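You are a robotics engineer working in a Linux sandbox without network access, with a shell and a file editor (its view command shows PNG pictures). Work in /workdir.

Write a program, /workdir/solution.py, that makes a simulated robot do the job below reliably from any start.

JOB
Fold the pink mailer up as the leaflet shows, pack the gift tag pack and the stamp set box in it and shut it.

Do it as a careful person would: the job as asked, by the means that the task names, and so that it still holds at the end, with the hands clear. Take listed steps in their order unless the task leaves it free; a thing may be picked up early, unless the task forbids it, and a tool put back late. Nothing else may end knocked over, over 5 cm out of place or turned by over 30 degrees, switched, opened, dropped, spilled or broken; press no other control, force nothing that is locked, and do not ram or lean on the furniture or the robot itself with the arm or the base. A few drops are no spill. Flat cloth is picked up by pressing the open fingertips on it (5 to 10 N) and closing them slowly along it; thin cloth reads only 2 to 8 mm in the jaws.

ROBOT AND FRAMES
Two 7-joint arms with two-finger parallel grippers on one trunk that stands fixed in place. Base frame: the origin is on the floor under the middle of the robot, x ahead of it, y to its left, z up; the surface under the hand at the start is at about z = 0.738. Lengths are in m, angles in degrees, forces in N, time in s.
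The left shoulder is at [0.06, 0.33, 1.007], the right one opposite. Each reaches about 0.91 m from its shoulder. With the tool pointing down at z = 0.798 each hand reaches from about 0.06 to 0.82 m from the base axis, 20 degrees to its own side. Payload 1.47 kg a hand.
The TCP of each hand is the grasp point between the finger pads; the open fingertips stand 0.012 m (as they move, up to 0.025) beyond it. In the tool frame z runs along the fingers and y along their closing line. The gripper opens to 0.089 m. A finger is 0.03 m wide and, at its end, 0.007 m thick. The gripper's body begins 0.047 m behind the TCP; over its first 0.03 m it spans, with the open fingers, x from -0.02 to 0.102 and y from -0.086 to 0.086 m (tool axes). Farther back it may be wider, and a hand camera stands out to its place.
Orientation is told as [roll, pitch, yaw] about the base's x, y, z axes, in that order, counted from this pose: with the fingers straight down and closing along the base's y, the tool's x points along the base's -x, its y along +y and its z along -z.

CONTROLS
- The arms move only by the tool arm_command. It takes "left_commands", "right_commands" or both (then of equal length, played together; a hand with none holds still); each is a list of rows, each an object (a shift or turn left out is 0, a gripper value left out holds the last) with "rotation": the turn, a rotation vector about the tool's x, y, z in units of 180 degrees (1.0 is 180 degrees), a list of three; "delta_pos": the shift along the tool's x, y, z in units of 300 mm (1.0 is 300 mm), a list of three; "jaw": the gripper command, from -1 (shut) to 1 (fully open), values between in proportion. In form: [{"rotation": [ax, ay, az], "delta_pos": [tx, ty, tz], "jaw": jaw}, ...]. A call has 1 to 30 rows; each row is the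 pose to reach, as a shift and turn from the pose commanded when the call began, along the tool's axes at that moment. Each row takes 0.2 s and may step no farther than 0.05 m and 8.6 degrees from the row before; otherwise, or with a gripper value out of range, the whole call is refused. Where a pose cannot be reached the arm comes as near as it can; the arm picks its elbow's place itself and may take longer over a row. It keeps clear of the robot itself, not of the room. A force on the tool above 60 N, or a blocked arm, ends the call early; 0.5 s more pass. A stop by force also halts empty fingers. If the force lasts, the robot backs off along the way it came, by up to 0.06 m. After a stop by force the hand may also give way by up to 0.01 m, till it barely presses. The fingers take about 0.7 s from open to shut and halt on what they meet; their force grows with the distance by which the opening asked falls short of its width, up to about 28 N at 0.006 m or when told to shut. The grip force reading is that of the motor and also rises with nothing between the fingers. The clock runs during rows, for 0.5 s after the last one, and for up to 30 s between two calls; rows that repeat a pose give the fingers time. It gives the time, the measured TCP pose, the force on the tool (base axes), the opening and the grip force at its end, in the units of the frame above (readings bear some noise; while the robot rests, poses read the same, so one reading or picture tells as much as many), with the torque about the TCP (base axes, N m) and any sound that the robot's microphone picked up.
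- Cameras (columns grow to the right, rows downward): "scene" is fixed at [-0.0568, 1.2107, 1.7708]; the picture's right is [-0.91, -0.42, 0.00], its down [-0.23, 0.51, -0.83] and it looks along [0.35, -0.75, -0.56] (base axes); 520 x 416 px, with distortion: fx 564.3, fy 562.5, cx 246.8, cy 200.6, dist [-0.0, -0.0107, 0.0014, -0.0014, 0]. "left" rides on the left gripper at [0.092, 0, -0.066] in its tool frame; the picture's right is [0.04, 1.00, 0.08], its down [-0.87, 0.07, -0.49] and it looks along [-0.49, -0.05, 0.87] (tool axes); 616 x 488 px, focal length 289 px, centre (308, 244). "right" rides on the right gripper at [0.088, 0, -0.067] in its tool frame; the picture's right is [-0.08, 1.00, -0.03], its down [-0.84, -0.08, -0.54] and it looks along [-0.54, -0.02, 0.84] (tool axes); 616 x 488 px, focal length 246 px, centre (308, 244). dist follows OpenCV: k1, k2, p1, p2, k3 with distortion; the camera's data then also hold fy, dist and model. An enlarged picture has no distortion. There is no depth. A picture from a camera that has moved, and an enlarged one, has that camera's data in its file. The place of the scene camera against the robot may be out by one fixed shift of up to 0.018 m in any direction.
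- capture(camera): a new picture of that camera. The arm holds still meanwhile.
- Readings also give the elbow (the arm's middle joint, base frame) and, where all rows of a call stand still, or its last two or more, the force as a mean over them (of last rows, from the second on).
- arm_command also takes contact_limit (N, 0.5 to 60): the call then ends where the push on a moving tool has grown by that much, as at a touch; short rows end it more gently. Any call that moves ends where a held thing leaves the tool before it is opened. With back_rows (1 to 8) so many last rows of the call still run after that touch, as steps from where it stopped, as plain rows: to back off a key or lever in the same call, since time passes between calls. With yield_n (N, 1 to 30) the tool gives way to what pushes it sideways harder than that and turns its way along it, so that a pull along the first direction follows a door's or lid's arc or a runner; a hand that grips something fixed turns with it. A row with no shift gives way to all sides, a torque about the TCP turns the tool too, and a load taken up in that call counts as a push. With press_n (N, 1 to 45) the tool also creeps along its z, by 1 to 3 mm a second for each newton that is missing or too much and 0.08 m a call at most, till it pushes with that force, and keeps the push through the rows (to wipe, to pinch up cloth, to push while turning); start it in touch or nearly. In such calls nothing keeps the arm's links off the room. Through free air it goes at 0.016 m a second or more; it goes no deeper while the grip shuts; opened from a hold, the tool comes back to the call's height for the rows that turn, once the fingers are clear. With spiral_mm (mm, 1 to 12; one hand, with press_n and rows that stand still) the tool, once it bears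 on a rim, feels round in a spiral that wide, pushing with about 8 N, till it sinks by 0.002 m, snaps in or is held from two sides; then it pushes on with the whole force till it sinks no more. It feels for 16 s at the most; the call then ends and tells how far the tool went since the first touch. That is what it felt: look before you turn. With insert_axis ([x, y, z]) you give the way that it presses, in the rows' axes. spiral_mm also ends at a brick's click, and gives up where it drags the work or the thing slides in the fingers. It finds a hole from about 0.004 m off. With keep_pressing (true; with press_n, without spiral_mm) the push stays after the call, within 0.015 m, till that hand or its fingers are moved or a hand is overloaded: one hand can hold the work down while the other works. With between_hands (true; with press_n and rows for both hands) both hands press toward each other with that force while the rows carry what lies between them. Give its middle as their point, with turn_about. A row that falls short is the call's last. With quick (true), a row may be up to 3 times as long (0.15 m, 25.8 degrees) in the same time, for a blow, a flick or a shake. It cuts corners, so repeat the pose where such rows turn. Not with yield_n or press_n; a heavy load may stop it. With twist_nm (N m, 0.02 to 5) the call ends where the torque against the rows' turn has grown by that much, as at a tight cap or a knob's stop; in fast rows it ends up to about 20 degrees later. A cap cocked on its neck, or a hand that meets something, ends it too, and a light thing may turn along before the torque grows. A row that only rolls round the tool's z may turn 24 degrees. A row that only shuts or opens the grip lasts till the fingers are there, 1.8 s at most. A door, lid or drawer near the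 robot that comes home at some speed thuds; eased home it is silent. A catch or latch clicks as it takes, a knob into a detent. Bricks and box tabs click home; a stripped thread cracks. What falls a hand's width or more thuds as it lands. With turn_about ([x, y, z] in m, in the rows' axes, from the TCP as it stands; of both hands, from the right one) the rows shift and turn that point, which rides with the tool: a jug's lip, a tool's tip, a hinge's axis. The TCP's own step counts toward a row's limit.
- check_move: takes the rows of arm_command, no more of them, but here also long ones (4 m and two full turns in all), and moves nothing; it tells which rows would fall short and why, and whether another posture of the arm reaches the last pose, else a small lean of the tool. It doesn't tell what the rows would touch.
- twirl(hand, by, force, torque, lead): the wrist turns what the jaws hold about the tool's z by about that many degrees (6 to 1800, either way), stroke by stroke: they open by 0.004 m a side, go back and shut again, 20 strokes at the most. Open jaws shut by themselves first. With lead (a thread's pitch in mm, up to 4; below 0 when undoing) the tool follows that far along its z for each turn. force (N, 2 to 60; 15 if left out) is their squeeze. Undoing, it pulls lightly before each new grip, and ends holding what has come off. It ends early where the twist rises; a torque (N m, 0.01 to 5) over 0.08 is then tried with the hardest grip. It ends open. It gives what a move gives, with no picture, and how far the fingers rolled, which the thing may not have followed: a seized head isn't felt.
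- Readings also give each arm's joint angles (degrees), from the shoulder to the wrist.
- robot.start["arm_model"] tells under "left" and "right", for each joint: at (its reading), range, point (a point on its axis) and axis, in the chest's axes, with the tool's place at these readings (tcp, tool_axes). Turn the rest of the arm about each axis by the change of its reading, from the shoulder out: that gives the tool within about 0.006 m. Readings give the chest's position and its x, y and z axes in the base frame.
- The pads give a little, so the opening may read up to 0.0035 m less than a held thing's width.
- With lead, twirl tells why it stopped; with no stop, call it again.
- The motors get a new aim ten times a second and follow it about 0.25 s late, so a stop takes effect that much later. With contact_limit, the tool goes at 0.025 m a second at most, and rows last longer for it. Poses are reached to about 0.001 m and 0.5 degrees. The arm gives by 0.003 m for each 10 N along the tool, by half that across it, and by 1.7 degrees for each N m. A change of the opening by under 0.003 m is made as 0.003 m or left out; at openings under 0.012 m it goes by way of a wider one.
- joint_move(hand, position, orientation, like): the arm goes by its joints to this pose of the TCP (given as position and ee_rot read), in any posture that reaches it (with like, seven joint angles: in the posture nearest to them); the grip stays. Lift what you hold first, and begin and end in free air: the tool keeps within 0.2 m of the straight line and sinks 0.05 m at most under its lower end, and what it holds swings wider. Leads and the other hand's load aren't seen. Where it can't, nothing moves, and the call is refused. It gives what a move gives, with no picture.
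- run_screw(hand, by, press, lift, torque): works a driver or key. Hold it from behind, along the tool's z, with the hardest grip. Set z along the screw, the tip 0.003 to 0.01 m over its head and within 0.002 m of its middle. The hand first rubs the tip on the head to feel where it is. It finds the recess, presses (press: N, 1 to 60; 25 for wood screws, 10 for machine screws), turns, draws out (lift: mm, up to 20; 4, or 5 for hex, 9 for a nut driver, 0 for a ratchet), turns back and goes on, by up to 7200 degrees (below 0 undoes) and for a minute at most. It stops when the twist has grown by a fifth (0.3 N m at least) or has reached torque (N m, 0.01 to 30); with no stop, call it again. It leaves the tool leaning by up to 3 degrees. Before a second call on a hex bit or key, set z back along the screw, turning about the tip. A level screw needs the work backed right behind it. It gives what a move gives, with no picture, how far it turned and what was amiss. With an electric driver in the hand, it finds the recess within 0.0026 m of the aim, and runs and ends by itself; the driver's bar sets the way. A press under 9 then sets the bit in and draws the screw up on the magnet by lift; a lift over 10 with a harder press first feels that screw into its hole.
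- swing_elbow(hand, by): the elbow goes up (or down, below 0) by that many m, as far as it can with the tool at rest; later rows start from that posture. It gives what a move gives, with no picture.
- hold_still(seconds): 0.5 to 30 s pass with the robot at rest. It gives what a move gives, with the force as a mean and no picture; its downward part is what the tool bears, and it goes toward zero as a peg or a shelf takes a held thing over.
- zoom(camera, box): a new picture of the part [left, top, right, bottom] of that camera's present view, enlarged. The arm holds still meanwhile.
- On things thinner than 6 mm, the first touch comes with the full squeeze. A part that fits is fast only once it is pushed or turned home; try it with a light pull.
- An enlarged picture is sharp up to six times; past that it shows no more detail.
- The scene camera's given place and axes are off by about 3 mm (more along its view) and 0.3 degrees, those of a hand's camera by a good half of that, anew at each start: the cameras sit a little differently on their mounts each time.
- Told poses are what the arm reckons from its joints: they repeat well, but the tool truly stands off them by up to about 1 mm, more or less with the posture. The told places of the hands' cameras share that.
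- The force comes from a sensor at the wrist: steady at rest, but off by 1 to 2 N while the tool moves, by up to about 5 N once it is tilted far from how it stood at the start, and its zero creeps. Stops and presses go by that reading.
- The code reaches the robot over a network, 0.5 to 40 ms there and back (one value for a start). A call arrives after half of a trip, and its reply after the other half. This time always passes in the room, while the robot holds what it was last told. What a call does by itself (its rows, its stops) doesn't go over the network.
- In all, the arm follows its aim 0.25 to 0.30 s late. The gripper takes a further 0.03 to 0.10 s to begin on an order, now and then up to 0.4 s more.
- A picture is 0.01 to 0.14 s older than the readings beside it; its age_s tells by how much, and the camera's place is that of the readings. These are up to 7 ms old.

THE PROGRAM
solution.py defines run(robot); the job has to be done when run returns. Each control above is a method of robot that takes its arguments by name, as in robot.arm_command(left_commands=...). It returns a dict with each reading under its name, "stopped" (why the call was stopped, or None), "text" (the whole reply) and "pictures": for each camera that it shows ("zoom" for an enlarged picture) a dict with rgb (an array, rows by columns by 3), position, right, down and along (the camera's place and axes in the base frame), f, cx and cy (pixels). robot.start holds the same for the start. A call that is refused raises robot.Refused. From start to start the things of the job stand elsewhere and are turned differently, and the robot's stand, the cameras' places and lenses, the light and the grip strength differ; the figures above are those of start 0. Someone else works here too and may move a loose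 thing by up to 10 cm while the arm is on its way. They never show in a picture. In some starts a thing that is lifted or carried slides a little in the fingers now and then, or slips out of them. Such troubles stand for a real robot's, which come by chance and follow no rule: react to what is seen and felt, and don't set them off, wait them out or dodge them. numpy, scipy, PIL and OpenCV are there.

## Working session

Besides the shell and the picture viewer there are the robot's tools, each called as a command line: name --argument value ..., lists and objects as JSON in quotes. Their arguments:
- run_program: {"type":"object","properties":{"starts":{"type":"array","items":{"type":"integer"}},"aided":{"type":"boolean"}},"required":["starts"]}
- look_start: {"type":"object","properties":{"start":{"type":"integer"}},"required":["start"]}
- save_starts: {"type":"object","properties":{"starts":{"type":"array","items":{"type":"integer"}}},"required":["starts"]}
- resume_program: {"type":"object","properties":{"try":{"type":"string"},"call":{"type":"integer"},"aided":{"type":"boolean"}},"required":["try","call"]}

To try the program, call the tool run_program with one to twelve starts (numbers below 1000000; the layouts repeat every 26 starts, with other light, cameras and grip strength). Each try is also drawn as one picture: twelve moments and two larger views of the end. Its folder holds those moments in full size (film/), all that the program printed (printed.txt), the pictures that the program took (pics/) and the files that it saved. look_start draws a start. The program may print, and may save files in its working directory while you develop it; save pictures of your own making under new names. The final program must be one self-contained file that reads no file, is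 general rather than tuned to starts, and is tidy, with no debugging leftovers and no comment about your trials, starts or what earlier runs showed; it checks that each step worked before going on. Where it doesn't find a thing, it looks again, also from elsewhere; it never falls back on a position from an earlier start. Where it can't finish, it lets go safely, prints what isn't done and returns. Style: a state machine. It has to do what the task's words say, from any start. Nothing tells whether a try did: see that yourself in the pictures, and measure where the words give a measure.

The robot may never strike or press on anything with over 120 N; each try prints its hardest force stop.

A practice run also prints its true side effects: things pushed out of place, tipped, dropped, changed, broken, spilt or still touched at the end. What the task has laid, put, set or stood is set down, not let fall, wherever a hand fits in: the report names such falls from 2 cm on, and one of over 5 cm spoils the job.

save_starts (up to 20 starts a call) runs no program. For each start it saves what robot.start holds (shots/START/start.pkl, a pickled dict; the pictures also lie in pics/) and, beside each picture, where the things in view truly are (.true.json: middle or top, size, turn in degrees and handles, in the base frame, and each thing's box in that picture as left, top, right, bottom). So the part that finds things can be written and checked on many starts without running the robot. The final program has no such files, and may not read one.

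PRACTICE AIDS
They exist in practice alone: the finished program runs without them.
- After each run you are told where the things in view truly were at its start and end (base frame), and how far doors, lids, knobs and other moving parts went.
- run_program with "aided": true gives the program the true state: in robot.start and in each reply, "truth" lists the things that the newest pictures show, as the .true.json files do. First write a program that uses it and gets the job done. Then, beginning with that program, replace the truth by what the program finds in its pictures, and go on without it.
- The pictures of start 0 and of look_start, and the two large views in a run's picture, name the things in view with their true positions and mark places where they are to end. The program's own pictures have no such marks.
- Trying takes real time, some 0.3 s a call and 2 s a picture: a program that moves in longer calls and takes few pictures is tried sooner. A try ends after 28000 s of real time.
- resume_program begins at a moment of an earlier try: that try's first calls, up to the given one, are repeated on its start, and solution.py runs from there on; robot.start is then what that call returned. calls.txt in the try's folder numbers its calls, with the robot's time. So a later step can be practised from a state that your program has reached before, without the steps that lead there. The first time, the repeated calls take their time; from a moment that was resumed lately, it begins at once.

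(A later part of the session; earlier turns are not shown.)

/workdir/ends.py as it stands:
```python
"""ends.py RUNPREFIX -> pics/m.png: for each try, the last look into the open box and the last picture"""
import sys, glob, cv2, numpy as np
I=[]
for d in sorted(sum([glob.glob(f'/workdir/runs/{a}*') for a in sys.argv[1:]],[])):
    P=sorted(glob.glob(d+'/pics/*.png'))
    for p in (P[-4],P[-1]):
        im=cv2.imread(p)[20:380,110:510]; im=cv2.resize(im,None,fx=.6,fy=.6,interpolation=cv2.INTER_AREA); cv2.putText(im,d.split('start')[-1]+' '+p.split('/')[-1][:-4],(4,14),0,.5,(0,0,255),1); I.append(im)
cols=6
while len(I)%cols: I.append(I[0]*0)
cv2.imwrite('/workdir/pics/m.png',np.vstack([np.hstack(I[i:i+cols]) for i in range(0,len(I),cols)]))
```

run_program --starts '[166,150,152,154,156,158]'

```text
start 166: the program ran to its end; ended at 497 s after 335 calls; force stops 0; side effects: none; picture: runs/099_start166/film.png
truly, at the start (base frame, m): pink mailer middle [0.684, 0.129, 0.742], turned 67.0 degrees; gift tag pack middle [0.649, -0.167, 0.748], turned 44.0 degrees; pink mailer inside top [0.68, 0.13, 0.743], turned 67.0 degrees; stamp set box middle [0.543, 0.376, 0.749], turned -17.0 degrees; pink mailer tuck flap middle [0.457, 0.224, 0.742], turned to -0.0 degrees (shut 90.0, open 0.0); pink mailer right lid wing middle [0.568, 0.285, 0.742], turned to 0.0 degrees (shut 90.0, open 0.0); pink mailer lid middle [0.53, 0.193, 0.742], turned to -0.0 degrees (shut 90.0, open 0.0); glue bottle middle [0.584, -0.387, 0.828], turned -172.0 degrees; pink mailer right back ear middle [0.65, 0.261, 0.742], turned to 0.0 degrees (shut 90.0, open 0.0); pink mailer back wall middle [0.606, 0.161, 0.742], turned to -0.0 degrees (shut 90.0, open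 0.0); pink mailer left lid wing middle [0.491, 0.102, 0.742], turned to 0.0 degrees (shut 90.0, open 0.0); pink mailer left back ear middle [0.565, 0.06, 0.742], turned to 0.0 degrees (shut 90.0, open 0.0); pink mailer right outer wall middle [0.73, 0.238, 0.742], turned to -0.0 degrees (shut 90.0, open 0.0); pink mailer right wall top middle [0.743, 0.269, 0.742], turned to 0.0 degrees (shut 90.0, open 0.0); pink mailer right inner wall middle [0.756, 0.3, 0.742], turned to 0.0 degrees (shut 90.0, open 0.0)
truly, at the end (base frame, m): pink mailer left wall top middle [0.564, 0.046, 0.803], turned to 88.7 degrees (shut 90.0, open 0.0); pink mailer right wall top middle [0.537, 0.215, 0.803], turned to 86.0 degrees (shut 90.0, open 0.0); pink mailer left lid wing middle [0.561, 0.056, 0.778], turned to 93.4 degrees (shut 90.0, open 0.0); pink mailer left outer wall middle [0.564, 0.043, 0.773], turned to 89.5 degrees (shut 90.0, open 0.0); pink mailer right lid wing middle [0.538, 0.205, 0.778], turned to 93.6 degrees (shut 90.0, open 0.0); pink mailer right outer wall middle [0.537, 0.218, 0.773], turned to 89.6 degrees (shut 90.0, open 0.0); pink mailer left inner wall middle [0.563, 0.05, 0.773], turned to 90.6 degrees (shut 90.0, open 0.0); pink mailer right inner wall middle [0.538, 0.211, 0.773], turned to 93.3 degrees (shut 90.0, open 0.0); pink mailer lid middle [0.55, 0.13, 0.8], turned to 91.3 degrees (shut 90.0, open 0.0); pink mailer front wall middle [0.604, 0.139, 0.772], turned to 89.2 degrees (shut 90.0, open 0.0); pink mailer back wall middle [0.498, 0.122, 0.772], turned to 91.2 degrees (shut 90.0, open 0.0); glue bottle middle [0.584, -0.387, 0.828], turned -172.0 degrees; water mister middle [0.803, -0.342, 0.853], turned -115.0 degrees
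truly, parts that move: pink mailer tuck flap turns from 90 (shut) to 0 (open) degrees: -0 at the start, -0 to 120.7 on the way, 88.3 at the end; pink mailer right lid wing turns from 90 (shut) to 0 (open) degrees: 0 at the start, 0 to 164.5 on the way, 93.6 at the end; pink mailer lid turns from 90 (shut) to 0 (open) degrees: -0 at the start, -2.2 to 91.3 on the way, 91.3 at the end; pink mailer right back ear turns from 90 (shut) to 0 (open) degrees: 0 at the start, -29.7 to 146.7 on the way, 89.5 at the end; pink mailer back wall turns from 90 (shut) to 0 (open) degrees: -0 at the start, -0 to 148.7 on the way, 91.2 at the end; pink mailer left lid wing turns from 90 (shut) to 0 (open) degrees: 0 at the start, 0 to 163.1 on the way, 93.4 at the end; pink mailer left back ear turns from 90 (shut) to 0 (open) degrees: 0 at the start, -29.7 to 144.5 on the way, 89.5 at the end; pink mailer right outer wall turns from 90 (shut) to 0 (open) degrees: -0 at the start, -0 to 90.4 on the way, 89.6 at the end
The mailer is folded, packed and shut.

start 150: the program ran to its end; ended at 444 s after 298 calls; force stops 0; side effects: none; picture: runs/099_start150/film.png
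truly, at the start (base frame, m): pink mailer middle [0.531, -0.15, 0.736], turned 28.0 degrees; gift tag pack middle [0.546, 0.178, 0.744], turned -129.0 degrees; pink mailer inside top [0.529, -0.146, 0.738], turned 28.0 degrees; stamp set box middle [0.451, -0.464, 0.744], turned 78.0 degrees; pink mailer tuck flap middle [0.414, 0.067, 0.736], turned to -0.0 degrees (shut 90.0, open 0.0); pink mailer lid middle [0.452, -0.003, 0.736], turned to -0.0 degrees (shut 90.0, open 0.0); pink mailer right lid wing middle [0.539, 0.045, 0.736], turned to 0.0 degrees (shut 90.0, open 0.0); pink mailer left front ear middle [0.475, -0.275, 0.736], turned to -0.0 degrees (shut 90.0, open 0.0); pink mailer left wall top middle [0.397, -0.222, 0.736], turned to 0.0 degrees (shut 90.0, open 0.0); pink mailer left inner wall middle [0.367, -0.238, 0.736], turned to 0.0 degrees (shut 90.0, open 0.0); pink mailer left outer wall middle [0.427, -0.206, 0.736], turned to -0.0 degrees (shut 90.0, open 0.0); pink mailer left lid wing middle [0.364, -0.049, 0.736], turned to 0.0 degrees (shut 90.0, open 0.0); pink mailer back wall middle [0.491, -0.075, 0.736], turned to -0.0 degrees (shut 90.0, open 0.0); pink mailer right back ear middle [0.588, -0.025, 0.736], turned to 0.0 degrees (shut 90.0, open 0.0); pink mailer front wall middle [0.571, -0.224, 0.736], turned to 0.0 degrees (shut 90.0, open 0.0); pink mailer left back ear middle [0.396, -0.128, 0.736], turned to 0.0 degrees (shut 90.0, open 0.0)
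truly, at the end (base frame, m): pink mailer right wall top middle [0.518, -0.025, 0.797], turned to 87.5 degrees (shut 90.0, open 0.0); pink mailer left wall top middle [0.486, -0.193, 0.797], turned to 92.9 degrees (shut 90.0, open 0.0); pink mailer left lid wing middle [0.487, -0.183, 0.773], turned to 93.2 degrees (shut 90.0, open 0.0); pink mailer right lid wing middle [0.515, -0.034, 0.773], turned to 93.7 degrees (shut 90.0, open 0.0); pink mailer left outer wall middle [0.486, -0.196, 0.767], turned to 89.6 degrees (shut 90.0, open 0.0); pink mailer right outer wall middle [0.518, -0.022, 0.767], turned to 89.6 degrees (shut 90.0, open 0.0); pink mailer right inner wall middle [0.517, -0.029, 0.768], turned to 91.8 degrees (shut 90.0, open 0.0); pink mailer left inner wall middle [0.487, -0.189, 0.767], turned to 86.4 degrees (shut 90.0, open 0.0); pink mailer lid middle [0.502, -0.109, 0.795], turned to 91.3 degrees (shut 90.0, open 0.0); pink mailer back wall middle [0.45, -0.099, 0.767], turned to 91.2 degrees (shut 90.0, open 0.0); pink mailer front wall middle [0.555, -0.119, 0.766], turned to 89.2 degrees (shut 90.0, open 0.0); pen pot middle [0.582, 0.421, 0.787], turned 165.0 degrees; mailer leaflet middle [0.895, -0.301, 0.867], turned -88.0 degrees
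truly, parts that move: pink mailer tuck flap turns from 90 (shut) to 0 (open) degrees: -0 at the start, -0 to 121.7 on the way, 88.3 at the end; pink mailer lid turns from 90 (shut) to 0 (open) degrees: -0 at the start, -1.6 to 91.3 on the way, 91.3 at the end; pink mailer right lid wing turns from 90 (shut) to 0 (open) degrees: 0 at the start, 0 to 163.9 on the way, 93.7 at the end; pink mailer left front ear turns from 90 (shut) to 0 (open) degrees: -0 at the start, -26.7 to 155.5 on the way, 89.5 at the end; pink mailer left wall top turns from 90 (shut) to 0 (open) degrees: 0 at the start, -0.4 to 97.9 on the way, 92.9 at the end; pink mailer left inner wall turns from 90 (shut) to 0 (open) degrees: 0 at the start, 0 to 100.9 on the way, 86.4 at the end; pink mailer left outer wall turns from 90 (shut) to 0 (open) degrees: -0 at the start, -0 to 90.4 on the way, 89.6 at the end; pink mailer left lid wing turns from 90 (shut) to 0 (open) degrees: 0 at the start, 0 to 164.3 on the way, 93.2 at the end
The mailer is folded, packed and shut.

start 152: the program ran to its end; ended at 448 s after 303 calls; force stops 0; side effects: none; picture: runs/099_start152/film.png
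truly, at the start (base frame, m): pink mailer middle [0.572, 0.159, 0.733], turned 131.0 degrees; gift tag pack middle [0.494, 0.479, 0.74], turned -62.0 degrees; pink mailer inside top [0.569, 0.156, 0.734], turned 131.0 degrees; stamp set box middle [0.518, -0.175, 0.74], turned -136.0 degrees; pink mailer left lid wing middle [0.512, -0.027, 0.733], turned to 0.0 degrees (shut 90.0, open 0.0); pink mailer tuck flap middle [0.387, -0.004, 0.733], turned to -0.0 degrees (shut 90.0, open 0.0); pink mailer lid middle [0.447, 0.048, 0.733], turned to -0.0 degrees (shut 90.0, open 0.0); pink mailer left back ear middle [0.582, 0.022, 0.733], turned to 0.0 degrees (shut 90.0, open 0.0); pink mailer back wall middle [0.509, 0.103, 0.733], turned to -0.0 degrees (shut 90.0, open 0.0); water mister middle [0.378, 0.633, 0.844], turned 62.0 degrees; pink mailer right lid wing middle [0.381, 0.122, 0.733], turned to 0.0 degrees (shut 90.0, open 0.0); pink mailer right inner wall middle [0.449, 0.298, 0.733], turned to 0.0 degrees (shut 90.0, open 0.0); pink mailer left outer wall middle [0.651, 0.07, 0.733], turned to -0.0 degrees (shut 90.0, open 0.0); pink mailer left wall top middle [0.673, 0.044, 0.733], turned to 0.0 degrees (shut 90.0, open 0.0); pink mailer right wall top middle [0.471, 0.273, 0.733], turned to 0.0 degrees (shut 90.0, open 0.0); pink mailer left inner wall middle [0.695, 0.019, 0.733], turned to 0.0 degrees (shut 90.0, open 0.0)
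truly, at the end (base frame, m): pink mailer left wall top middle [0.508, 0.036, 0.794], turned to 90.8 degrees (shut 90.0, open 0.0); pink mailer right wall top middle [0.488, 0.206, 0.794], turned to 92.7 degrees (shut 90.0, open 0.0); pink mailer left lid wing middle [0.506, 0.046, 0.769], turned to 93.7 degrees (shut 90.0, open 0.0); pink mailer left outer wall middle [0.509, 0.033, 0.764], turned to 89.5 degrees (shut 90.0, open 0.0); pink mailer right lid wing middle [0.489, 0.196, 0.769], turned to 94.0 degrees (shut 90.0, open 0.0); pink mailer left inner wall middle [0.508, 0.04, 0.764], turned to 88.5 degrees (shut 90.0, open 0.0); pink mailer right outer wall middle [0.488, 0.209, 0.764], turned to 89.6 degrees (shut 90.0, open 0.0); pink mailer right inner wall middle [0.489, 0.202, 0.764], turned to 86.6 degrees (shut 90.0, open 0.0); pink mailer lid middle [0.498, 0.121, 0.792], turned to 91.3 degrees (shut 90.0, open 0.0); pink mailer front wall middle [0.552, 0.127, 0.763], turned to 89.2 degrees (shut 90.0, open 0.0); pink mailer back wall middle [0.445, 0.115, 0.764], turned to 91.2 degrees (shut 90.0, open 0.0); pen pot middle [0.564, -0.368, 0.783], turned 163.0 degrees; water mister middle [0.378, 0.633, 0.844], turned 62.0 degrees; plastic cup middle [0.574, 0.665, 0.781], turned 143.0 degrees
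truly, parts that move: pink mailer left lid wing turns from 90 (shut) to 0 (open) degrees: 0 at the start, 0 to 164.5 on the way, 93.7 at the end; pink mailer tuck flap turns from 90 (shut) to 0 (open) degrees: -0 at the start, -0 to 121.6 on the way, 88.2 at the end; pink mailer lid turns from 90 (shut) to 0 (open) degrees: -0 at the start, -1.4 to 91.3 on the way, 91.3 at the end; pink mailer left back ear turns from 90 (shut) to 0 (open) degrees: 0 at the start, -24.6 to 145.5 on the way, 89.5 at the end; pink mailer back wall turns from 90 (shut) to 0 (open) degrees: -0 at the start, -0 to 147.3 on the way, 91.2 at the end; pink mailer right lid wing turns from 90 (shut) to 0 (open) degrees: 0 at the start, 0 to 164.3 on the way, 94 at the end; pink mailer right inner wall turns from 90 (shut) to 0 (open) degrees: 0 at the start, 0 to 107.9 on the way, 86.6 at the end; pink mailer left outer wall turns from 90 (shut) to 0 (open) degrees: -0 at the start, -0 to 90.4 on the way, 89.5 at the end
The mailer is folded, packed and shut.

start 154: the program ran to its end; ended at 461 s after 315 calls; force stops 0; side effects: none; picture: runs/099_start154/film.png
truly, at the start (base frame, m): pink mailer middle [0.543, 0.072, 0.741], turned -1.0 degrees; gift tag pack middle [0.424, 0.322, 0.748], turned -37.0 degrees; pink mailer inside top [0.543, 0.076, 0.743], turned -1.0 degrees; stamp set box middle [0.534, -0.263, 0.748], turned 135.0 degrees; pink mailer left lid wing middle [0.446, 0.241, 0.741], turned to 0.0 degrees (shut 90.0, open 0.0); pink mailer left back ear middle [0.435, 0.156, 0.741], turned to 0.0 degrees (shut 90.0, open 0.0); pink mailer left front ear middle [0.434, -0.01, 0.741], turned to -0.0 degrees (shut 90.0, open 0.0); pink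 mailer lid middle [0.545, 0.24, 0.741], turned to -0.0 degrees (shut 90.0, open 0.0); pink mailer left outer wall middle [0.424, 0.073, 0.741], turned to -0.0 degrees (shut 90.0, open 0.0); pink mailer left wall top middle [0.391, 0.074, 0.741], turned to 0.0 degrees (shut 90.0, open 0.0); pink mailer back wall middle [0.544, 0.157, 0.741], turned to -0.0 degrees (shut 90.0, open 0.0); pink mailer left inner wall middle [0.357, 0.074, 0.741], turned to 0.0 degrees (shut 90.0, open 0.0); pink mailer tuck flap middle [0.546, 0.319, 0.741], turned to -0.0 degrees (shut 90.0, open 0.0); pink mailer front wall middle [0.543, -0.012, 0.741], turned to 0.0 degrees (shut 90.0, open 0.0); pink mailer right lid wing middle [0.644, 0.239, 0.741], turned to 0.0 degrees (shut 90.0, open 0.0); pink mailer right back ear middle [0.653, 0.154, 0.741], turned to 0.0 degrees (shut 90.0, open 0.0)
truly, at the end (base frame, m): pink mailer left wall top middle [0.514, 0.026, 0.802], turned to 91.7 degrees (shut 90.0, open 0.0); pink mailer right wall top middle [0.485, 0.194, 0.803], turned to 87.3 degrees (shut 90.0, open 0.0); pink mailer left lid wing middle [0.511, 0.035, 0.778], turned to 93.6 degrees (shut 90.0, open 0.0); pink mailer right lid wing middle [0.485, 0.185, 0.778], turned to 92.3 degrees (shut 90.0, open 0.0); pink mailer left outer wall middle [0.514, 0.023, 0.772], turned to 89.6 degrees (shut 90.0, open 0.0); pink mailer right outer wall middle [0.484, 0.197, 0.772], turned to 89.6 degrees (shut 90.0, open 0.0); pink mailer left inner wall middle [0.513, 0.03, 0.772], turned to 87.7 degrees (shut 90.0, open 0.0); pink mailer right inner wall middle [0.485, 0.19, 0.773], turned to 92.0 degrees (shut 90.0, open 0.0); pink mailer lid middle [0.499, 0.11, 0.8], turned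 to 91.3 degrees (shut 90.0, open 0.0); pink mailer front wall middle [0.553, 0.119, 0.772], turned to 89.2 degrees (shut 90.0, open 0.0); pink mailer back wall middle [0.447, 0.101, 0.772], turned to 91.2 degrees (shut 90.0, open 0.0); mailer leaflet middle [0.91, 0.073, 0.873], turned -94.0 degrees
truly, parts that move: pink mailer left lid wing turns from 90 (shut) to 0 (open) degrees: 0 at the start, 0 to 163.1 on the way, 93.6 at the end; pink mailer left back ear turns from 90 (shut) to 0 (open) degrees: 0 at the start, -34.7 to 147.2 on the way, 89.5 at the end; pink mailer left front ear turns from 90 (shut) to 0 (open) degrees: -0 at the start, -40.6 to 151.5 on the way, 89.5 at the end; pink mailer lid turns from 90 (shut) to 0 (open) degrees: -0 at the start, -1.6 to 91.3 on the way, 91.3 at the end; pink mailer left outer wall turns from 90 (shut) to 0 (open) degrees: -0 at the start, -0 to 90.4 on the way, 89.6 at the end; pink mailer left wall top turns from 90 (shut) to 0 (open) degrees: 0 at the start, 0 to 99.2 on the way, 91.7 at the end; pink mailer back wall turns from 90 (shut) to 0 (open) degrees: -0 at the start, -0 to 149.9 on the way, 91.2 at the end; pink mailer left inner wall turns from 90 (shut) to 0 (open) degrees: 0 at the start, 0 to 106.7 on the way, 87.7 at the end
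The mailer is folded, packed and shut.

start 156: the program ran to its end; ended at 530 s after 368 calls; force stops 0; side effects: none; picture: runs/099_start156/film.png
truly, at the start (base frame, m): pink mailer middle [0.609, -0.11, 0.74], turned 74.0 degrees; gift tag pack middle [0.43, -0.35, 0.747], turned -62.0 degrees; pink mailer inside top [0.606, -0.109, 0.741], turned 74.0 degrees; stamp set box middle [0.556, 0.264, 0.747], turned -21.0 degrees; pink mailer left inner wall middle [0.559, -0.289, 0.74], turned to 0.0 degrees (shut 90.0, open 0.0); pink mailer left wall top middle [0.568, -0.257, 0.74], turned to 0.0 degrees (shut 90.0, open 0.0); pink mailer left outer wall middle [0.577, -0.224, 0.74], turned to -0.0 degrees (shut 90.0, open 0.0); pink mailer left front ear middle [0.66, -0.237, 0.74], turned to -0.0 degrees (shut 90.0, open 0.0); pink mailer left back ear middle [0.5, -0.192, 0.74], turned to 0.0 degrees (shut 90.0, open 0.0); pink mailer right lid wing middle [0.475, 0.032, 0.74], turned to 0.0 degrees (shut 90.0, open 0.0); pink mailer front wall middle [0.69, -0.133, 0.74], turned to 0.0 degrees (shut 90.0, open 0.0); pink mailer left lid wing middle [0.421, -0.16, 0.74], turned to 0.0 degrees (shut 90.0, open 0.0); pink mailer back wall middle [0.528, -0.087, 0.74], turned to -0.0 degrees (shut 90.0, open 0.0); pink mailer right back ear middle [0.559, 0.017, 0.74], turned to 0.0 degrees (shut 90.0, open 0.0); pink mailer tuck flap middle [0.372, -0.043, 0.74], turned to -0.0 degrees (shut 90.0, open 0.0); pink mailer lid middle [0.448, -0.064, 0.74], turned to -0.0 degrees (shut 90.0, open 0.0)
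truly, at the end (base frame, m): pink mailer right wall top middle [0.516, -0.004, 0.801], turned to 87.7 degrees (shut 90.0, open 0.0); pink mailer left wall top middle [0.487, -0.172, 0.801], turned to 91.3 degrees (shut 90.0, open 0.0); pink mailer left lid wing middle [0.488, -0.163, 0.776], turned to 92.9 degrees (shut 90.0, open 0.0); pink mailer right lid wing middle [0.513, -0.013, 0.776], turned to 93.4 degrees (shut 90.0, open 0.0); pink mailer left outer wall middle [0.487, -0.175, 0.771], turned to 89.6 degrees (shut 90.0, open 0.0); pink mailer right outer wall middle [0.517, -0.001, 0.771], turned to 89.5 degrees (shut 90.0, open 0.0); pink mailer right inner wall middle [0.515, -0.008, 0.771], turned to 91.6 degrees (shut 90.0, open 0.0); pink mailer left inner wall middle [0.488, -0.168, 0.771], turned to 88.0 degrees (shut 90.0, open 0.0); pink mailer lid middle [0.501, -0.088, 0.799], turned to 91.4 degrees (shut 90.0, open 0.0); pink mailer front wall middle [0.555, -0.097, 0.77], turned to 89.2 degrees (shut 90.0, open 0.0); pink mailer back wall middle [0.449, -0.079, 0.771], turned to 91.2 degrees (shut 90.0, open 0.0); mailer leaflet middle [0.899, -0.238, 0.871], turned -95.0 degrees
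truly, parts that move: pink mailer left inner wall turns from 90 (shut) to 0 (open) degrees: 0 at the start, 0 to 106.5 on the way, 88 at the end; pink mailer left wall top turns from 90 (shut) to 0 (open) degrees: 0 at the start, -0.4 to 97.5 on the way, 91.3 at the end; pink mailer left outer wall turns from 90 (shut) to 0 (open) degrees: -0 at the start, -0 to 90.4 on the way, 89.6 at the end; pink mailer left front ear turns from 90 (shut) to 0 (open) degrees: -0 at the start, -27.6 to 151.8 on the way, 89.5 at the end; pink mailer left back ear turns from 90 (shut) to 0 (open) degrees: 0 at the start, -27.7 to 146.9 on the way, 89.5 at the end; pink mailer right lid wing turns from 90 (shut) to 0 (open) degrees: 0 at the start, 0 to 163.2 on the way, 93.4 at the end; pink mailer front wall turns from 90 (shut) to 0 (open) degrees: 0 at the start, 0 to 146.3 on the way, 89.2 at the end; pink mailer left lid wing turns from 90 (shut) to 0 (open) degrees: 0 at the start, 0 to 164.3 on the way, 92.9 at the end
While packing the items: a finger met something beside the gift tag pack
The mailer is folded, packed and shut.

start 158: the program ran to its end; ended at 576 s after 392 calls; force stops 0; side effects: none; picture: runs/099_start158/film.png
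truly, at the start (base frame, m): pink mailer middle [0.619, -0.13, 0.746], turned 112.0 degrees; gift tag pack middle [0.545, 0.209, 0.752], turned 163.0 degrees; pink mailer inside top [0.616, -0.131, 0.747], turned 112.0 degrees; stamp set box middle [0.476, -0.396, 0.753], turned -103.0 degrees; pink mailer left lid wing middle [0.502, -0.285, 0.746], turned to 0.0 degrees (shut 90.0, open 0.0); pink mailer left back ear middle [0.584, -0.262, 0.746], turned to 0.0 degrees (shut 90.0, open 0.0); pink mailer tuck flap middle [0.391, -0.223, 0.746], turned to -0.0 degrees (shut 90.0, open 0.0); pink mailer lid middle [0.464, -0.193, 0.746], turned to -0.0 degrees (shut 90.0, open 0.0); pink mailer right lid wing middle [0.426, -0.101, 0.746], turned to 0.0 degrees (shut 90.0, open 0.0); pink mailer right inner wall middle [0.549, 0.043, 0.746], turned to 0.0 degrees (shut 90.0, open 0.0); pink mailer right back ear middle [0.501, -0.061, 0.746], turned to 0.0 degrees (shut 90.0, open 0.0); pink mailer back wall middle [0.541, -0.162, 0.746], turned to -0.0 degrees (shut 90.0, open 0.0); pink mailer right wall top middle [0.561, 0.012, 0.746], turned to 0.0 degrees (shut 90.0, open 0.0); pink mailer left wall top middle [0.677, -0.271, 0.746], turned to 0.0 degrees (shut 90.0, open 0.0); pink mailer left inner wall middle [0.69, -0.302, 0.746], turned to 0.0 degrees (shut 90.0, open 0.0); pink mailer left outer wall middle [0.664, -0.24, 0.746], turned to -0.0 degrees (shut 90.0, open 0.0)
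truly, at the end (base frame, m): pink mailer right wall top middle [0.499, -0.046, 0.807], turned to 91.5 degrees (shut 90.0, open 0.0); pink mailer left wall top middle [0.468, -0.213, 0.807], turned to 92.7 degrees (shut 90.0, open 0.0); pink mailer right lid wing middle [0.497, -0.055, 0.782], turned to 93.6 degrees (shut 90.0, open 0.0); pink mailer right outer wall middle [0.5, -0.042, 0.777], turned to 89.6 degrees (shut 90.0, open 0.0); pink mailer left lid wing middle [0.469, -0.202, 0.782], turned to 96.2 degrees (shut 90.0, open 0.0); pink mailer left outer wall middle [0.468, -0.216, 0.777], turned to 89.6 degrees (shut 90.0, open 0.0); pink mailer right inner wall middle [0.499, -0.049, 0.777], turned to 87.8 degrees (shut 90.0, open 0.0); pink mailer left inner wall middle [0.469, -0.209, 0.777], turned to 86.6 degrees (shut 90.0, open 0.0); pink mailer lid middle [0.483, -0.129, 0.804], turned to 91.5 degrees (shut 90.0, open 0.0); pink mailer front wall middle [0.537, -0.139, 0.776], turned to 89.3 degrees (shut 90.0, open 0.0); pink mailer back wall middle [0.431, -0.12, 0.776], turned to 91.1 degrees (shut 90.0, open 0.0); glue bottle middle [0.673, 0.374, 0.832], turned -141.0 degrees
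truly, parts that move: pink mailer left lid wing turns from 90 (shut) to 0 (open) degrees: 0 at the start, 0 to 166.4 on the way, 96.2 at the end; pink mailer left back ear turns from 90 (shut) to 0 (open) degrees: 0 at the start, -27.1 to 147.4 on the way, 89.5 at the end; pink mailer tuck flap turns from 90 (shut) to 0 (open) degrees: -0 at the start, -0 to 122.5 on the way, 88.1 at the end; pink mailer lid turns from 90 (shut) to 0 (open) degrees: -0 at the start, -2.1 to 91.5 on the way, 91.5 at the end; pink mailer right lid wing turns from 90 (shut) to 0 (open) degrees: 0 at the start, 0 to 162.9 on the way, 93.6 at the end; pink mailer right inner wall turns from 90 (shut) to 0 (open) degrees: 0 at the start, 0 to 101.6 on the way, 87.8 at the end; pink mailer right back ear turns from 90 (shut) to 0 (open) degrees: 0 at the start, -27.1 to 148.3 on the way, 89.5 at the end; pink mailer back wall turns from 90 (shut) to 0 (open) degrees: -0 at the start, -0 to 147.9 on the way, 91.1 at the end
While packing the items: a finger met something beside the stamp set box
The mailer is folded, packed and shut.
```

```bash
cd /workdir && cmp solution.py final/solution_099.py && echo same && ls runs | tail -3
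```

```text
same
099_start156
099_start158
099_start166
```

run_program --starts '[151,157,161,168,174,192]'

```text
start 151: the program ran to its end; ended at 469 s after 311 calls; force stops 0; side effects: none; picture: runs/100_start151/film.png
truly, at the start (base frame, m): pink mailer middle [0.651, 0.001, 0.734], turned 135.0 degrees; gift tag pack middle [0.515, 0.332, 0.74], turned -46.0 degrees; pink mailer inside top [0.648, -0.002, 0.735], turned 135.0 degrees; stamp set box middle [0.62, -0.322, 0.74], turned 89.0 degrees; pink mailer tuck flap middle [0.477, -0.174, 0.734], turned to -0.0 degrees (shut 90.0, open 0.0); pink mailer lid middle [0.533, -0.118, 0.734], turned to -0.0 degrees (shut 90.0, open 0.0); pink mailer right inner wall middle [0.519, 0.132, 0.734], turned to 0.0 degrees (shut 90.0, open 0.0); pink mailer left lid wing middle [0.603, -0.188, 0.734], turned to 0.0 degrees (shut 90.0, open 0.0); pink mailer right wall top middle [0.543, 0.109, 0.734], turned to 0.0 degrees (shut 90.0, open 0.0); pink mailer right lid wing middle [0.462, -0.048, 0.734], turned to 0.0 degrees (shut 90.0, open 0.0); pink mailer right outer wall middle [0.567, 0.085, 0.734], turned to -0.0 degrees (shut 90.0, open 0.0); pink mailer right back ear middle [0.516, 0.019, 0.734], turned to 0.0 degrees (shut 90.0, open 0.0); pink mailer back wall middle [0.591, -0.059, 0.734], turned to -0.0 degrees (shut 90.0, open 0.0); pink mailer right front ear middle [0.633, 0.136, 0.734], turned to -0.0 degrees (shut 90.0, open 0.0); pink mailer left back ear middle [0.67, -0.135, 0.734], turned to 0.0 degrees (shut 90.0, open 0.0); pink mailer front wall middle [0.711, 0.06, 0.734], turned to 0.0 degrees (shut 90.0, open 0.0)
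truly, at the end (base frame, m): pink mailer right wall top middle [0.52, 0.053, 0.795], turned to 88.6 degrees (shut 90.0, open 0.0); pink mailer left wall top middle [0.528, -0.117, 0.795], turned to 87.7 degrees (shut 90.0, open 0.0); pink mailer right lid wing middle [0.52, 0.043, 0.77], turned to 95.3 degrees (shut 90.0, open 0.0); pink mailer right outer wall middle [0.52, 0.056, 0.764], turned to 89.5 degrees (shut 90.0, open 0.0); pink mailer left lid wing middle [0.527, -0.108, 0.77], turned to 93.7 degrees (shut 90.0, open 0.0); pink mailer right inner wall middle [0.52, 0.049, 0.765], turned to 90.7 degrees (shut 90.0, open 0.0); pink mailer left outer wall middle [0.528, -0.121, 0.764], turned to 89.5 degrees (shut 90.0, open 0.0); pink mailer left inner wall middle [0.528, -0.113, 0.765], turned to 91.6 degrees (shut 90.0, open 0.0); pink mailer lid middle [0.524, -0.032, 0.792], turned to 91.3 degrees (shut 90.0, open 0.0); pink mailer front wall middle [0.579, -0.03, 0.764], turned to 89.2 degrees (shut 90.0, open 0.0); pink mailer back wall middle [0.471, -0.035, 0.764], turned to 91.2 degrees (shut 90.0, open 0.0)
truly, parts that move: pink mailer tuck flap turns from 90 (shut) to 0 (open) degrees: -0 at the start, -0 to 122 on the way, 88.3 at the end; pink mailer lid turns from 90 (shut) to 0 (open) degrees: -0 at the start, -1.5 to 91.3 on the way, 91.3 at the end; pink mailer right inner wall turns from 90 (shut) to 0 (open) degrees: 0 at the start, 0 to 105.1 on the way, 90.7 at the end; pink mailer left lid wing turns from 90 (shut) to 0 (open) degrees: 0 at the start, 0 to 163.4 on the way, 93.7 at the end; pink mailer right wall top turns from 90 (shut) to 0 (open) degrees: 0 at the start, -0.3 to 99.3 on the way, 88.6 at the end; pink mailer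 right lid wing turns from 90 (shut) to 0 (open) degrees: 0 at the start, 0 to 166.5 on the way, 95.3 at the end; pink mailer right outer wall turns from 90 (shut) to 0 (open) degrees: -0 at the start, -0 to 90.4 on the way, 89.5 at the end; pink mailer right back ear turns from 90 (shut) to 0 (open) degrees: 0 at the start, -29.1 to 146.4 on the way, 89.5 at the end
The mailer is folded, packed and shut.

start 157: the program ran to its end; ended at 446 s after 310 calls; force stops 0; side effects: none; picture: runs/100_start157/film.png
truly, at the start (base frame, m): pink mailer middle [0.556, -0.149, 0.74], turned -10.0 degrees; gift tag pack middle [0.514, 0.158, 0.748], turned -67.0 degrees; pink mailer inside top [0.557, -0.145, 0.742], turned -10.0 degrees; stamp set box middle [0.399, -0.398, 0.748], turned 104.0 degrees; glue bottle middle [0.512, -0.55, 0.826], turned -128.0 degrees; pink mailer left lid wing middle [0.487, 0.034, 0.74], turned to 0.0 degrees (shut 90.0, open 0.0); pink mailer left back ear middle [0.464, -0.048, 0.74], turned to 0.0 degrees (shut 90.0, open 0.0); water mister middle [0.359, -0.607, 0.851], turned -44.0 degrees; pink mailer left inner wall middle [0.373, -0.117, 0.74], turned to 0.0 degrees (shut 90.0, open 0.0); pink mailer left wall top middle [0.406, -0.122, 0.74], turned to 0.0 degrees (shut 90.0, open 0.0); pink mailer left outer wall middle [0.439, -0.128, 0.74], turned to -0.0 degrees (shut 90.0, open 0.0); pink mailer lid middle [0.585, 0.016, 0.74], turned to -0.0 degrees (shut 90.0, open 0.0); pink mailer tuck flap middle [0.599, 0.094, 0.74], turned to -0.0 degrees (shut 90.0, open 0.0); pink mailer back wall middle [0.571, -0.065, 0.74], turned to -0.0 degrees (shut 90.0, open 0.0); pink mailer front wall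 middle [0.542, -0.232, 0.74], turned to 0.0 degrees (shut 90.0, open 0.0); pink mailer left front ear middle [0.435, -0.212, 0.74], turned to -0.0 degrees (shut 90.0, open 0.0)
truly, at the end (base frame, m): pink mailer right wall top middle [0.517, -0.008, 0.802], turned to 89.4 degrees (shut 90.0, open 0.0); pink mailer left wall top middle [0.484, -0.175, 0.801], turned to 92.6 degrees (shut 90.0, open 0.0); pink mailer right lid wing middle [0.515, -0.017, 0.777], turned to 92.9 degrees (shut 90.0, open 0.0); pink mailer right outer wall middle [0.518, -0.005, 0.771], turned to 89.5 degrees (shut 90.0, open 0.0); pink mailer left lid wing middle [0.485, -0.166, 0.777], turned to 92.2 degrees (shut 90.0, open 0.0); pink mailer left outer wall middle [0.483, -0.178, 0.771], turned to 89.6 degrees (shut 90.0, open 0.0); pink mailer right inner wall middle [0.517, -0.012, 0.772], turned to 89.9 degrees (shut 90.0, open 0.0); pink mailer left inner wall middle [0.485, -0.171, 0.771], turned to 86.7 degrees (shut 90.0, open 0.0); pink mailer lid middle [0.5, -0.092, 0.799], turned to 91.3 degrees (shut 90.0, open 0.0); pink mailer front wall middle [0.554, -0.102, 0.771], turned to 89.2 degrees (shut 90.0, open 0.0); pink mailer back wall middle [0.448, -0.081, 0.771], turned to 91.2 degrees (shut 90.0, open 0.0); glue bottle middle [0.512, -0.55, 0.826], turned -128.0 degrees; water mister middle [0.359, -0.607, 0.851], turned -44.0 degrees; mailer leaflet middle [0.88, -0.243, 0.872], turned -112.0 degrees
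truly, parts that move: pink mailer left lid wing turns from 90 (shut) to 0 (open) degrees: 0 at the start, 0 to 162.6 on the way, 92.2 at the end; pink mailer left back ear turns from 90 (shut) to 0 (open) degrees: 0 at the start, -38.1 to 148.7 on the way, 89.5 at the end; pink mailer left inner wall turns from 90 (shut) to 0 (open) degrees: 0 at the start, 0 to 105.2 on the way, 86.7 at the end; pink mailer left wall top turns from 90 (shut) to 0 (open) degrees: 0 at the start, -0.4 to 99.2 on the way, 92.6 at the end; pink mailer left outer wall turns from 90 (shut) to 0 (open) degrees: -0 at the start, -0 to 90.4 on the way, 89.6 at the end; pink mailer lid turns from 90 (shut) to 0 (open) degrees: -0 at the start, -1.8 to 91.3 on the way, 91.3 at the end; pink mailer tuck flap turns from 90 (shut) to 0 (open) degrees: -0 at the start, -0 to 120 on the way, 88.3 at the end; pink mailer back wall turns from 90 (shut) to 0 (open) degrees: -0 at the start, -0 to 150.7 on the way, 91.2 at the end
The mailer is folded, packed and shut.

start 161: the program ran to its end; ended at 440 s after 302 calls; force stops 0; side effects: none; picture: runs/100_start161/film.png
truly, at the start (base frame, m): pink mailer middle [0.579, -0.221, 0.74], turned -34.0 degrees; gift tag pack middle [0.467, 0.153, 0.747], turned -99.0 degrees; pink mailer inside top [0.581, -0.218, 0.742], turned -34.0 degrees; stamp set box middle [0.427, -0.426, 0.747], turned 29.0 degrees; pink mailer left inner wall middle [0.424, -0.118, 0.74], turned to 0.0 degrees (shut 90.0, open 0.0); pink mailer left front ear middle [0.442, -0.23, 0.74], turned to -0.0 degrees (shut 90.0, open 0.0); pink mailer left wall top middle [0.452, -0.136, 0.74], turned to 0.0 degrees (shut 90.0, open 0.0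); pink mailer left back ear middle [0.535, -0.092, 0.74], turned to 0.0 degrees (shut 90.0, open 0.0); pink mailer left outer wall middle [0.48, -0.155, 0.74], turned to -0.0 degrees (shut 90.0, open 0.0); pink mailer front wall middle [0.532, -0.291, 0.74], turned to 0.0 degrees (shut 90.0, open 0.0); pink mailer left lid wing middle [0.59, -0.027, 0.74], turned to 0.0 degrees (shut 90.0, open 0.0); plastic cup middle [0.331, -0.561, 0.789], turned 85.0 degrees; pink mailer right front ear middle [0.623, -0.351, 0.74], turned to -0.0 degrees (shut 90.0, open 0.0); pen pot middle [0.53, 0.333, 0.791], turned -54.0 degrees; pink mailer back wall middle [0.626, -0.151, 0.74], turned to -0.0 degrees (shut 90.0, open 0.0); pink mailer lid middle [0.672, -0.082, 0.74], turned to -0.0 degrees (shut 90.0, open 0.0)
truly, at the end (base frame, m): pink mailer right wall top middle [0.501, -0.086, 0.801], turned to 91.5 degrees (shut 90.0, open 0.0); pink mailer left wall top middle [0.488, -0.256, 0.801], turned to 87.3 degrees (shut 90.0, open 0.0); pink mailer right lid wing middle [0.5, -0.095, 0.777], turned to 93.1 degrees (shut 90.0, open 0.0); pink mailer right outer wall middle [0.502, -0.083, 0.771], turned to 89.6 degrees (shut 90.0, open 0.0); pink mailer left lid wing middle [0.488, -0.247, 0.777], turned to 92.8 degrees (shut 90.0, open 0.0); pink mailer right inner wall middle [0.501, -0.09, 0.771], turned to 87.8 degrees (shut 90.0, open 0.0); pink mailer left outer wall middle [0.488, -0.259, 0.771], turned to 89.6 degrees (shut 90.0, open 0.0); pink mailer left inner wall middle [0.489, -0.252, 0.772], turned to 92.0 degrees (shut 90.0, open 0.0); pink mailer lid middle [0.495, -0.171, 0.799], turned to 91.3 degrees (shut 90.0, open 0.0); pink mailer front wall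 middle [0.549, -0.175, 0.77], turned to 89.2 degrees (shut 90.0, open 0.0); pink mailer back wall middle [0.442, -0.167, 0.771], turned to 91.2 degrees (shut 90.0, open 0.0); plastic cup middle [0.331, -0.561, 0.789], turned 85.0 degrees; glue bottle middle [0.461, -0.648, 0.826], turned -65.0 degrees; pen pot middle [0.53, 0.333, 0.791], turned -54.0 degrees
truly, parts that move: pink mailer left inner wall turns from 90 (shut) to 0 (open) degrees: 0 at the start, 0 to 106.2 on the way, 92 at the end; pink mailer left front ear turns from 90 (shut) to 0 (open) degrees: -0 at the start, -31.9 to 151.7 on the way, 89.5 at the end; pink mailer left wall top turns from 90 (shut) to 0 (open) degrees: 0 at the start, -0.4 to 95.1 on the way, 87.3 at the end; pink mailer left back ear turns from 90 (shut) to 0 (open) degrees: 0 at the start, -27.8 to 147.6 on the way, 89.5 at the end; pink mailer left outer wall turns from 90 (shut) to 0 (open) degrees: -0 at the start, -0 to 90.4 on the way, 89.6 at the end; pink mailer front wall turns from 90 (shut) to 0 (open) degrees: 0 at the start, 0 to 148 on the way, 89.2 at the end; pink mailer left lid wing turns from 90 (shut) to 0 (open) degrees: 0 at the start, 0 to 164.5 on the way, 92.8 at the end; pink mailer right front ear turns from 90 (shut) to 0 (open) degrees: -0 at the start, -31.9 to 153.7 on the way, 89.5 at the end
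The mailer is folded, packed and shut.

start 168: the program ran to its end; ended at 408 s after 271 calls; force stops 0; side effects: none; picture: runs/100_start168/film.png
truly, at the start (base frame, m): pink mailer middle [0.54, -0.027, 0.743], turned -100.0 degrees; gift tag pack middle [0.655, 0.308, 0.751], turned -158.0 degrees; pink mailer inside top [0.544, -0.028, 0.745], turned -100.0 degrees; stamp set box middle [0.516, -0.34, 0.751], turned -18.0 degrees; pink mailer right inner wall middle [0.506, -0.21, 0.743], turned to 0.0 degrees (shut 90.0, open 0.0); pink mailer right wall top middle [0.512, -0.177, 0.743], turned to 0.0 degrees (shut 90.0, open 0.0); pink mailer right outer wall middle [0.518, -0.144, 0.743], turned to -0.0 degrees (shut 90.0, open 0.0); pink mailer right front ear middle [0.438, -0.119, 0.743], turned to -0.0 degrees (shut 90.0, open 0.0); pink mailer right back ear middle [0.602, -0.149, 0.743], turned to 0.0 degrees (shut 90.0, open 0.0); pink mailer front wall middle [0.457, -0.012, 0.743], turned to 0.0 degrees (shut 90.0, open 0.0); pink mailer back wall middle [0.623, -0.042, 0.743], turned to -0.0 degrees (shut 90.0, open 0.0); pink mailer right lid wing middle [0.687, -0.155, 0.743], turned to 0.0 degrees (shut 90.0, open 0.0); glue bottle middle [0.595, 0.501, 0.829], turned 92.0 degrees; pink mailer lid middle [0.704, -0.057, 0.743], turned to -0.0 degrees (shut 90.0, open 0.0); pink mailer left front ear middle [0.477, 0.095, 0.743], turned to -0.0 degrees (shut 90.0, open 0.0); plastic cup middle [0.473, -0.523, 0.792], turned -56.0 degrees
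truly, at the end (base frame, m): pink mailer right wall top middle [0.527, 0.063, 0.804], turned to 92.7 degrees (shut 90.0, open 0.0); pink mailer left wall top middle [0.501, -0.105, 0.804], turned to 91.5 degrees (shut 90.0, open 0.0); pink mailer right lid wing middle [0.525, 0.054, 0.78], turned to 93.4 degrees (shut 90.0, open 0.0); pink mailer right outer wall middle [0.528, 0.067, 0.774], turned to 89.6 degrees (shut 90.0, open 0.0); pink mailer left lid wing middle [0.502, -0.095, 0.78], turned to 93.5 degrees (shut 90.0, open 0.0); pink mailer left outer wall middle [0.5, -0.108, 0.774], turned to 89.6 degrees (shut 90.0, open 0.0); pink mailer right inner wall middle [0.526, 0.06, 0.774], turned to 86.6 degrees (shut 90.0, open 0.0); pink mailer left inner wall middle [0.502, -0.101, 0.774], turned to 87.8 degrees (shut 90.0, open 0.0); pink mailer lid middle [0.514, -0.021, 0.802], turned to 91.3 degrees (shut 90.0, open 0.0); pink mailer front wall middle [0.568, -0.029, 0.773], turned to 89.2 degrees (shut 90.0, open 0.0); pink mailer back wall middle [0.461, -0.013, 0.774], turned to 91.2 degrees (shut 90.0, open 0.0); plastic cup middle [0.473, -0.523, 0.792], turned -56.0 degrees; glue bottle middle [0.595, 0.501, 0.829], turned 92.0 degrees
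truly, parts that move: pink mailer right inner wall turns from 90 (shut) to 0 (open) degrees: 0 at the start, 0 to 105.1 on the way, 86.6 at the end; pink mailer right wall top turns from 90 (shut) to 0 (open) degrees: 0 at the start, -0.4 to 99.1 on the way, 92.7 at the end; pink mailer right outer wall turns from 90 (shut) to 0 (open) degrees: -0 at the start, -0 to 90.4 on the way, 89.6 at the end; pink mailer right front ear turns from 90 (shut) to 0 (open) degrees: -0 at the start, -30.5 to 151.3 on the way, 89.5 at the end; pink mailer right back ear turns from 90 (shut) to 0 (open) degrees: 0 at the start, -33.6 to 146.9 on the way, 89.5 at the end; pink mailer front wall turns from 90 (shut) to 0 (open) degrees: 0 at the start, 0 to 147.6 on the way, 89.2 at the end; pink mailer back wall turns from 90 (shut) to 0 (open) degrees: -0 at the start, -0 to 149.8 on the way, 91.2 at the end; pink mailer right lid wing turns from 90 (shut) to 0 (open) degrees: 0 at the start, 0 to 164.1 on the way, 93.4 at the end
The mailer is folded, packed and shut.

start 174: the program ran to its end; ended at 459 s after 311 calls; force stops 0; side effects: none; picture: runs/100_start174/film.png
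truly, at the start (base frame, m): pink mailer middle [0.623, 0.039, 0.744], turned 172.0 degrees; gift tag pack middle [0.541, 0.344, 0.751], turned 83.0 degrees; pink mailer inside top [0.622, 0.035, 0.745], turned 172.0 degrees; stamp set box middle [0.57, -0.285, 0.751], turned -12.0 degrees; pink mailer tuck flap middle [0.588, -0.205, 0.744], turned to -0.0 degrees (shut 90.0, open 0.0); pink mailer right lid wing middle [0.501, -0.113, 0.744], turned to 0.0 degrees (shut 90.0, open 0.0); pink mailer lid middle [0.599, -0.127, 0.744], turned to -0.0 degrees (shut 90.0, open 0.0); pink mailer right front ear middle [0.527, 0.136, 0.744], turned to -0.0 degrees (shut 90.0, open 0.0); pink mailer right back ear middle [0.504, -0.028, 0.744], turned to 0.0 degrees (shut 90.0, open 0.0); pink mailer front wall middle [0.635, 0.122, 0.744], turned to 0.0 degrees (shut 90.0, open 0.0); pink mailer back wall middle [0.611, -0.045, 0.744], turned to -0.0 degrees (shut 90.0, open 0.0); pink mailer right wall top middle [0.471, 0.06, 0.744], turned to 0.0 degrees (shut 90.0, open 0.0); pink mailer left lid wing middle [0.698, -0.141, 0.744], turned to 0.0 degrees (shut 90.0, open 0.0); pink mailer right outer wall middle [0.505, 0.056, 0.744], turned to -0.0 degrees (shut 90.0, open 0.0); pink mailer right inner wall middle [0.438, 0.065, 0.744], turned to 0.0 degrees (shut 90.0, open 0.0); pink mailer left back ear middle [0.719, -0.059, 0.744], turned to 0.0 degrees (shut 90.0, open 0.0)
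truly, at the end (base frame, m): pink mailer right wall top middle [0.505, 0.058, 0.805], turned to 91.6 degrees (shut 90.0, open 0.0); pink mailer left wall top middle [0.54, -0.109, 0.805], turned to 92.7 degrees (shut 90.0, open 0.0); pink mailer right lid wing middle [0.506, 0.049, 0.78], turned to 93.2 degrees (shut 90.0, open 0.0); pink mailer right outer wall middle [0.505, 0.061, 0.775], turned to 89.6 degrees (shut 90.0, open 0.0); pink mailer left lid wing middle [0.537, -0.1, 0.78], turned to 93.7 degrees (shut 90.0, open 0.0); pink mailer left outer wall middle [0.541, -0.112, 0.775], turned to 89.6 degrees (shut 90.0, open 0.0); pink mailer right inner wall middle [0.506, 0.054, 0.775], turned to 87.7 degrees (shut 90.0, open 0.0); pink mailer left inner wall middle [0.54, -0.105, 0.775], turned to 86.6 degrees (shut 90.0, open 0.0); pink mailer lid middle [0.522, -0.025, 0.802], turned to 91.4 degrees (shut 90.0, open 0.0); pink mailer front wall middle [0.576, -0.014, 0.774], turned to 89.3 degrees (shut 90.0, open 0.0); pink mailer back wall middle [0.471, -0.036, 0.774], turned to 91.1 degrees (shut 90.0, open 0.0)
truly, parts that move: pink mailer tuck flap turns from 90 (shut) to 0 (open) degrees: -0 at the start, -0 to 121.7 on the way, 88.2 at the end; pink mailer right lid wing turns from 90 (shut) to 0 (open) degrees: 0 at the start, 0 to 167.9 on the way, 93.2 at the end; pink mailer lid turns from 90 (shut) to 0 (open) degrees: -0 at the start, -1.7 to 91.4 on the way, 91.4 at the end; pink mailer right front ear turns from 90 (shut) to 0 (open) degrees: -0 at the start, -33.3 to 149.1 on the way, 89.5 at the end; pink mailer right back ear turns from 90 (shut) to 0 (open) degrees: 0 at the start, -33.5 to 148.1 on the way, 89.5 at the end; pink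 mailer front wall turns from 90 (shut) to 0 (open) degrees: 0 at the start, 0 to 148.3 on the way, 89.3 at the end; pink mailer back wall turns from 90 (shut) to 0 (open) degrees: -0 at the start, -0 to 149.8 on the way, 91.1 at the end; pink mailer right wall top turns from 90 (shut) to 0 (open) degrees: 0 at the start, -0.4 to 99.1 on the way, 91.6 at the end
The mailer is folded, packed and shut.

start 192: the program ran to its end; ended at 480 s after 329 calls; force stops 0; side effects: none; picture: runs/100_start192/film.png
truly, at the start (base frame, m): pink mailer middle [0.684, 0.129, 0.742], turned 67.0 degrees; gift tag pack middle [0.649, -0.167, 0.748], turned 44.0 degrees; pink mailer inside top [0.68, 0.13, 0.743], turned 67.0 degrees; stamp set box middle [0.543, 0.376, 0.749], turned -17.0 degrees; pink mailer tuck flap middle [0.457, 0.224, 0.742], turned to -0.0 degrees (shut 90.0, open 0.0); glue bottle middle [0.584, -0.387, 0.828], turned -172.0 degrees; pink mailer lid middle [0.53, 0.193, 0.742], turned to -0.0 degrees (shut 90.0, open 0.0); pink mailer right lid wing middle [0.568, 0.285, 0.742], turned to 0.0 degrees (shut 90.0, open 0.0); pink mailer left lid wing middle [0.491, 0.102, 0.742], turned to 0.0 degrees (shut 90.0, open 0.0); pink mailer back wall middle [0.606, 0.161, 0.742], turned to -0.0 degrees (shut 90.0, open 0.0); pink mailer right back ear middle [0.65, 0.261, 0.742], turned to 0.0 degrees (shut 90.0, open 0.0)
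truly, at the end (base frame, m): pink mailer left wall top middle [0.557, 0.045, 0.803], turned to 87.3 degrees (shut 90.0, open 0.0); pink mailer right wall top middle [0.533, 0.213, 0.803], turned to 85.1 degrees (shut 90.0, open 0.0); pink mailer left lid wing middle [0.555, 0.054, 0.778], turned to 93.5 degrees (shut 90.0, open 0.0); pink mailer right lid wing middle [0.533, 0.204, 0.778], turned to 93.3 degrees (shut 90.0, open 0.0); pink mailer left outer wall middle [0.558, 0.041, 0.773], turned to 89.6 degrees (shut 90.0, open 0.0); pink mailer right outer wall middle [0.532, 0.217, 0.773], turned to 89.6 degrees (shut 90.0, open 0.0); pink mailer left inner wall middle [0.557, 0.049, 0.773], turned to 92.0 degrees (shut 90.0, open 0.0); pink mailer right inner wall middle [0.533, 0.21, 0.773], turned to 94.2 degrees (shut 90.0, open 0.0); pink mailer lid middle [0.545, 0.129, 0.8], turned to 91.4 degrees (shut 90.0, open 0.0); pink mailer front wall middle [0.599, 0.137, 0.772], turned to 89.3 degrees (shut 90.0, open 0.0); pink mailer back wall middle [0.492, 0.121, 0.772], turned to 91.1 degrees (shut 90.0, open 0.0); glue bottle middle [0.584, -0.387, 0.828], turned -172.0 degrees; water mister middle [0.803, -0.342, 0.853], turned -115.0 degrees
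truly, parts that move: pink mailer tuck flap turns from 90 (shut) to 0 (open) degrees: -0 at the start, -0 to 121.6 on the way, 88.2 at the end; pink mailer lid turns from 90 (shut) to 0 (open) degrees: -0 at the start, -2.7 to 91.4 on the way, 91.4 at the end; pink mailer right lid wing turns from 90 (shut) to 0 (open) degrees: 0 at the start, 0 to 163.6 on the way, 93.3 at the end; pink mailer left lid wing turns from 90 (shut) to 0 (open) degrees: 0 at the start, 0 to 164.8 on the way, 93.5 at the end; pink mailer back wall turns from 90 (shut) to 0 (open) degrees: -0 at the start, -0 to 146.7 on the way, 91.1 at the end; pink mailer right back ear turns from 90 (shut) to 0 (open) degrees: 0 at the start, -24 to 148.1 on the way, 89.5 at the end; pink mailer left back ear turns from 90 (shut) to 0 (open) degrees: 0 at the start, -24 to 147.8 on the way, 89.5 at the end; pink mailer left inner wall turns from 90 (shut) to 0 (open) degrees: 0 at the start, 0 to 108.4 on the way, 92 at the end
The mailer is folded, packed and shut.
```

```bash
cd /workdir && cmp solution.py final/solution_099.py && cmp solution.py runs/100_start192/solution.py && echo same; python3 ends.py 099 100; grep -nE "open\(|pickle|truth|\blog\(|\bst\(|imwrite|imread" solution.py; grep -nE "^(import|from) " solution.py; grep -n "print(" solution.py
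```

```text
same
6:import collections
7:import contextlib
8:import copy
9:import enum
10:import itertools
11:import math
12:import re
14:import cv2
15:import numpy as np
16:from scipy.optimize import least_squares
17:from scipy.spatial.transform import Rotation
1459:            print(f'While {state.value}: {trouble}')
1462:        print('The mailer is folded, packed and shut.')
1467:    print('Not done:', ', '.join(step.value for step in steps[steps.index(job.step):steps.index(State.DONE)]))
```

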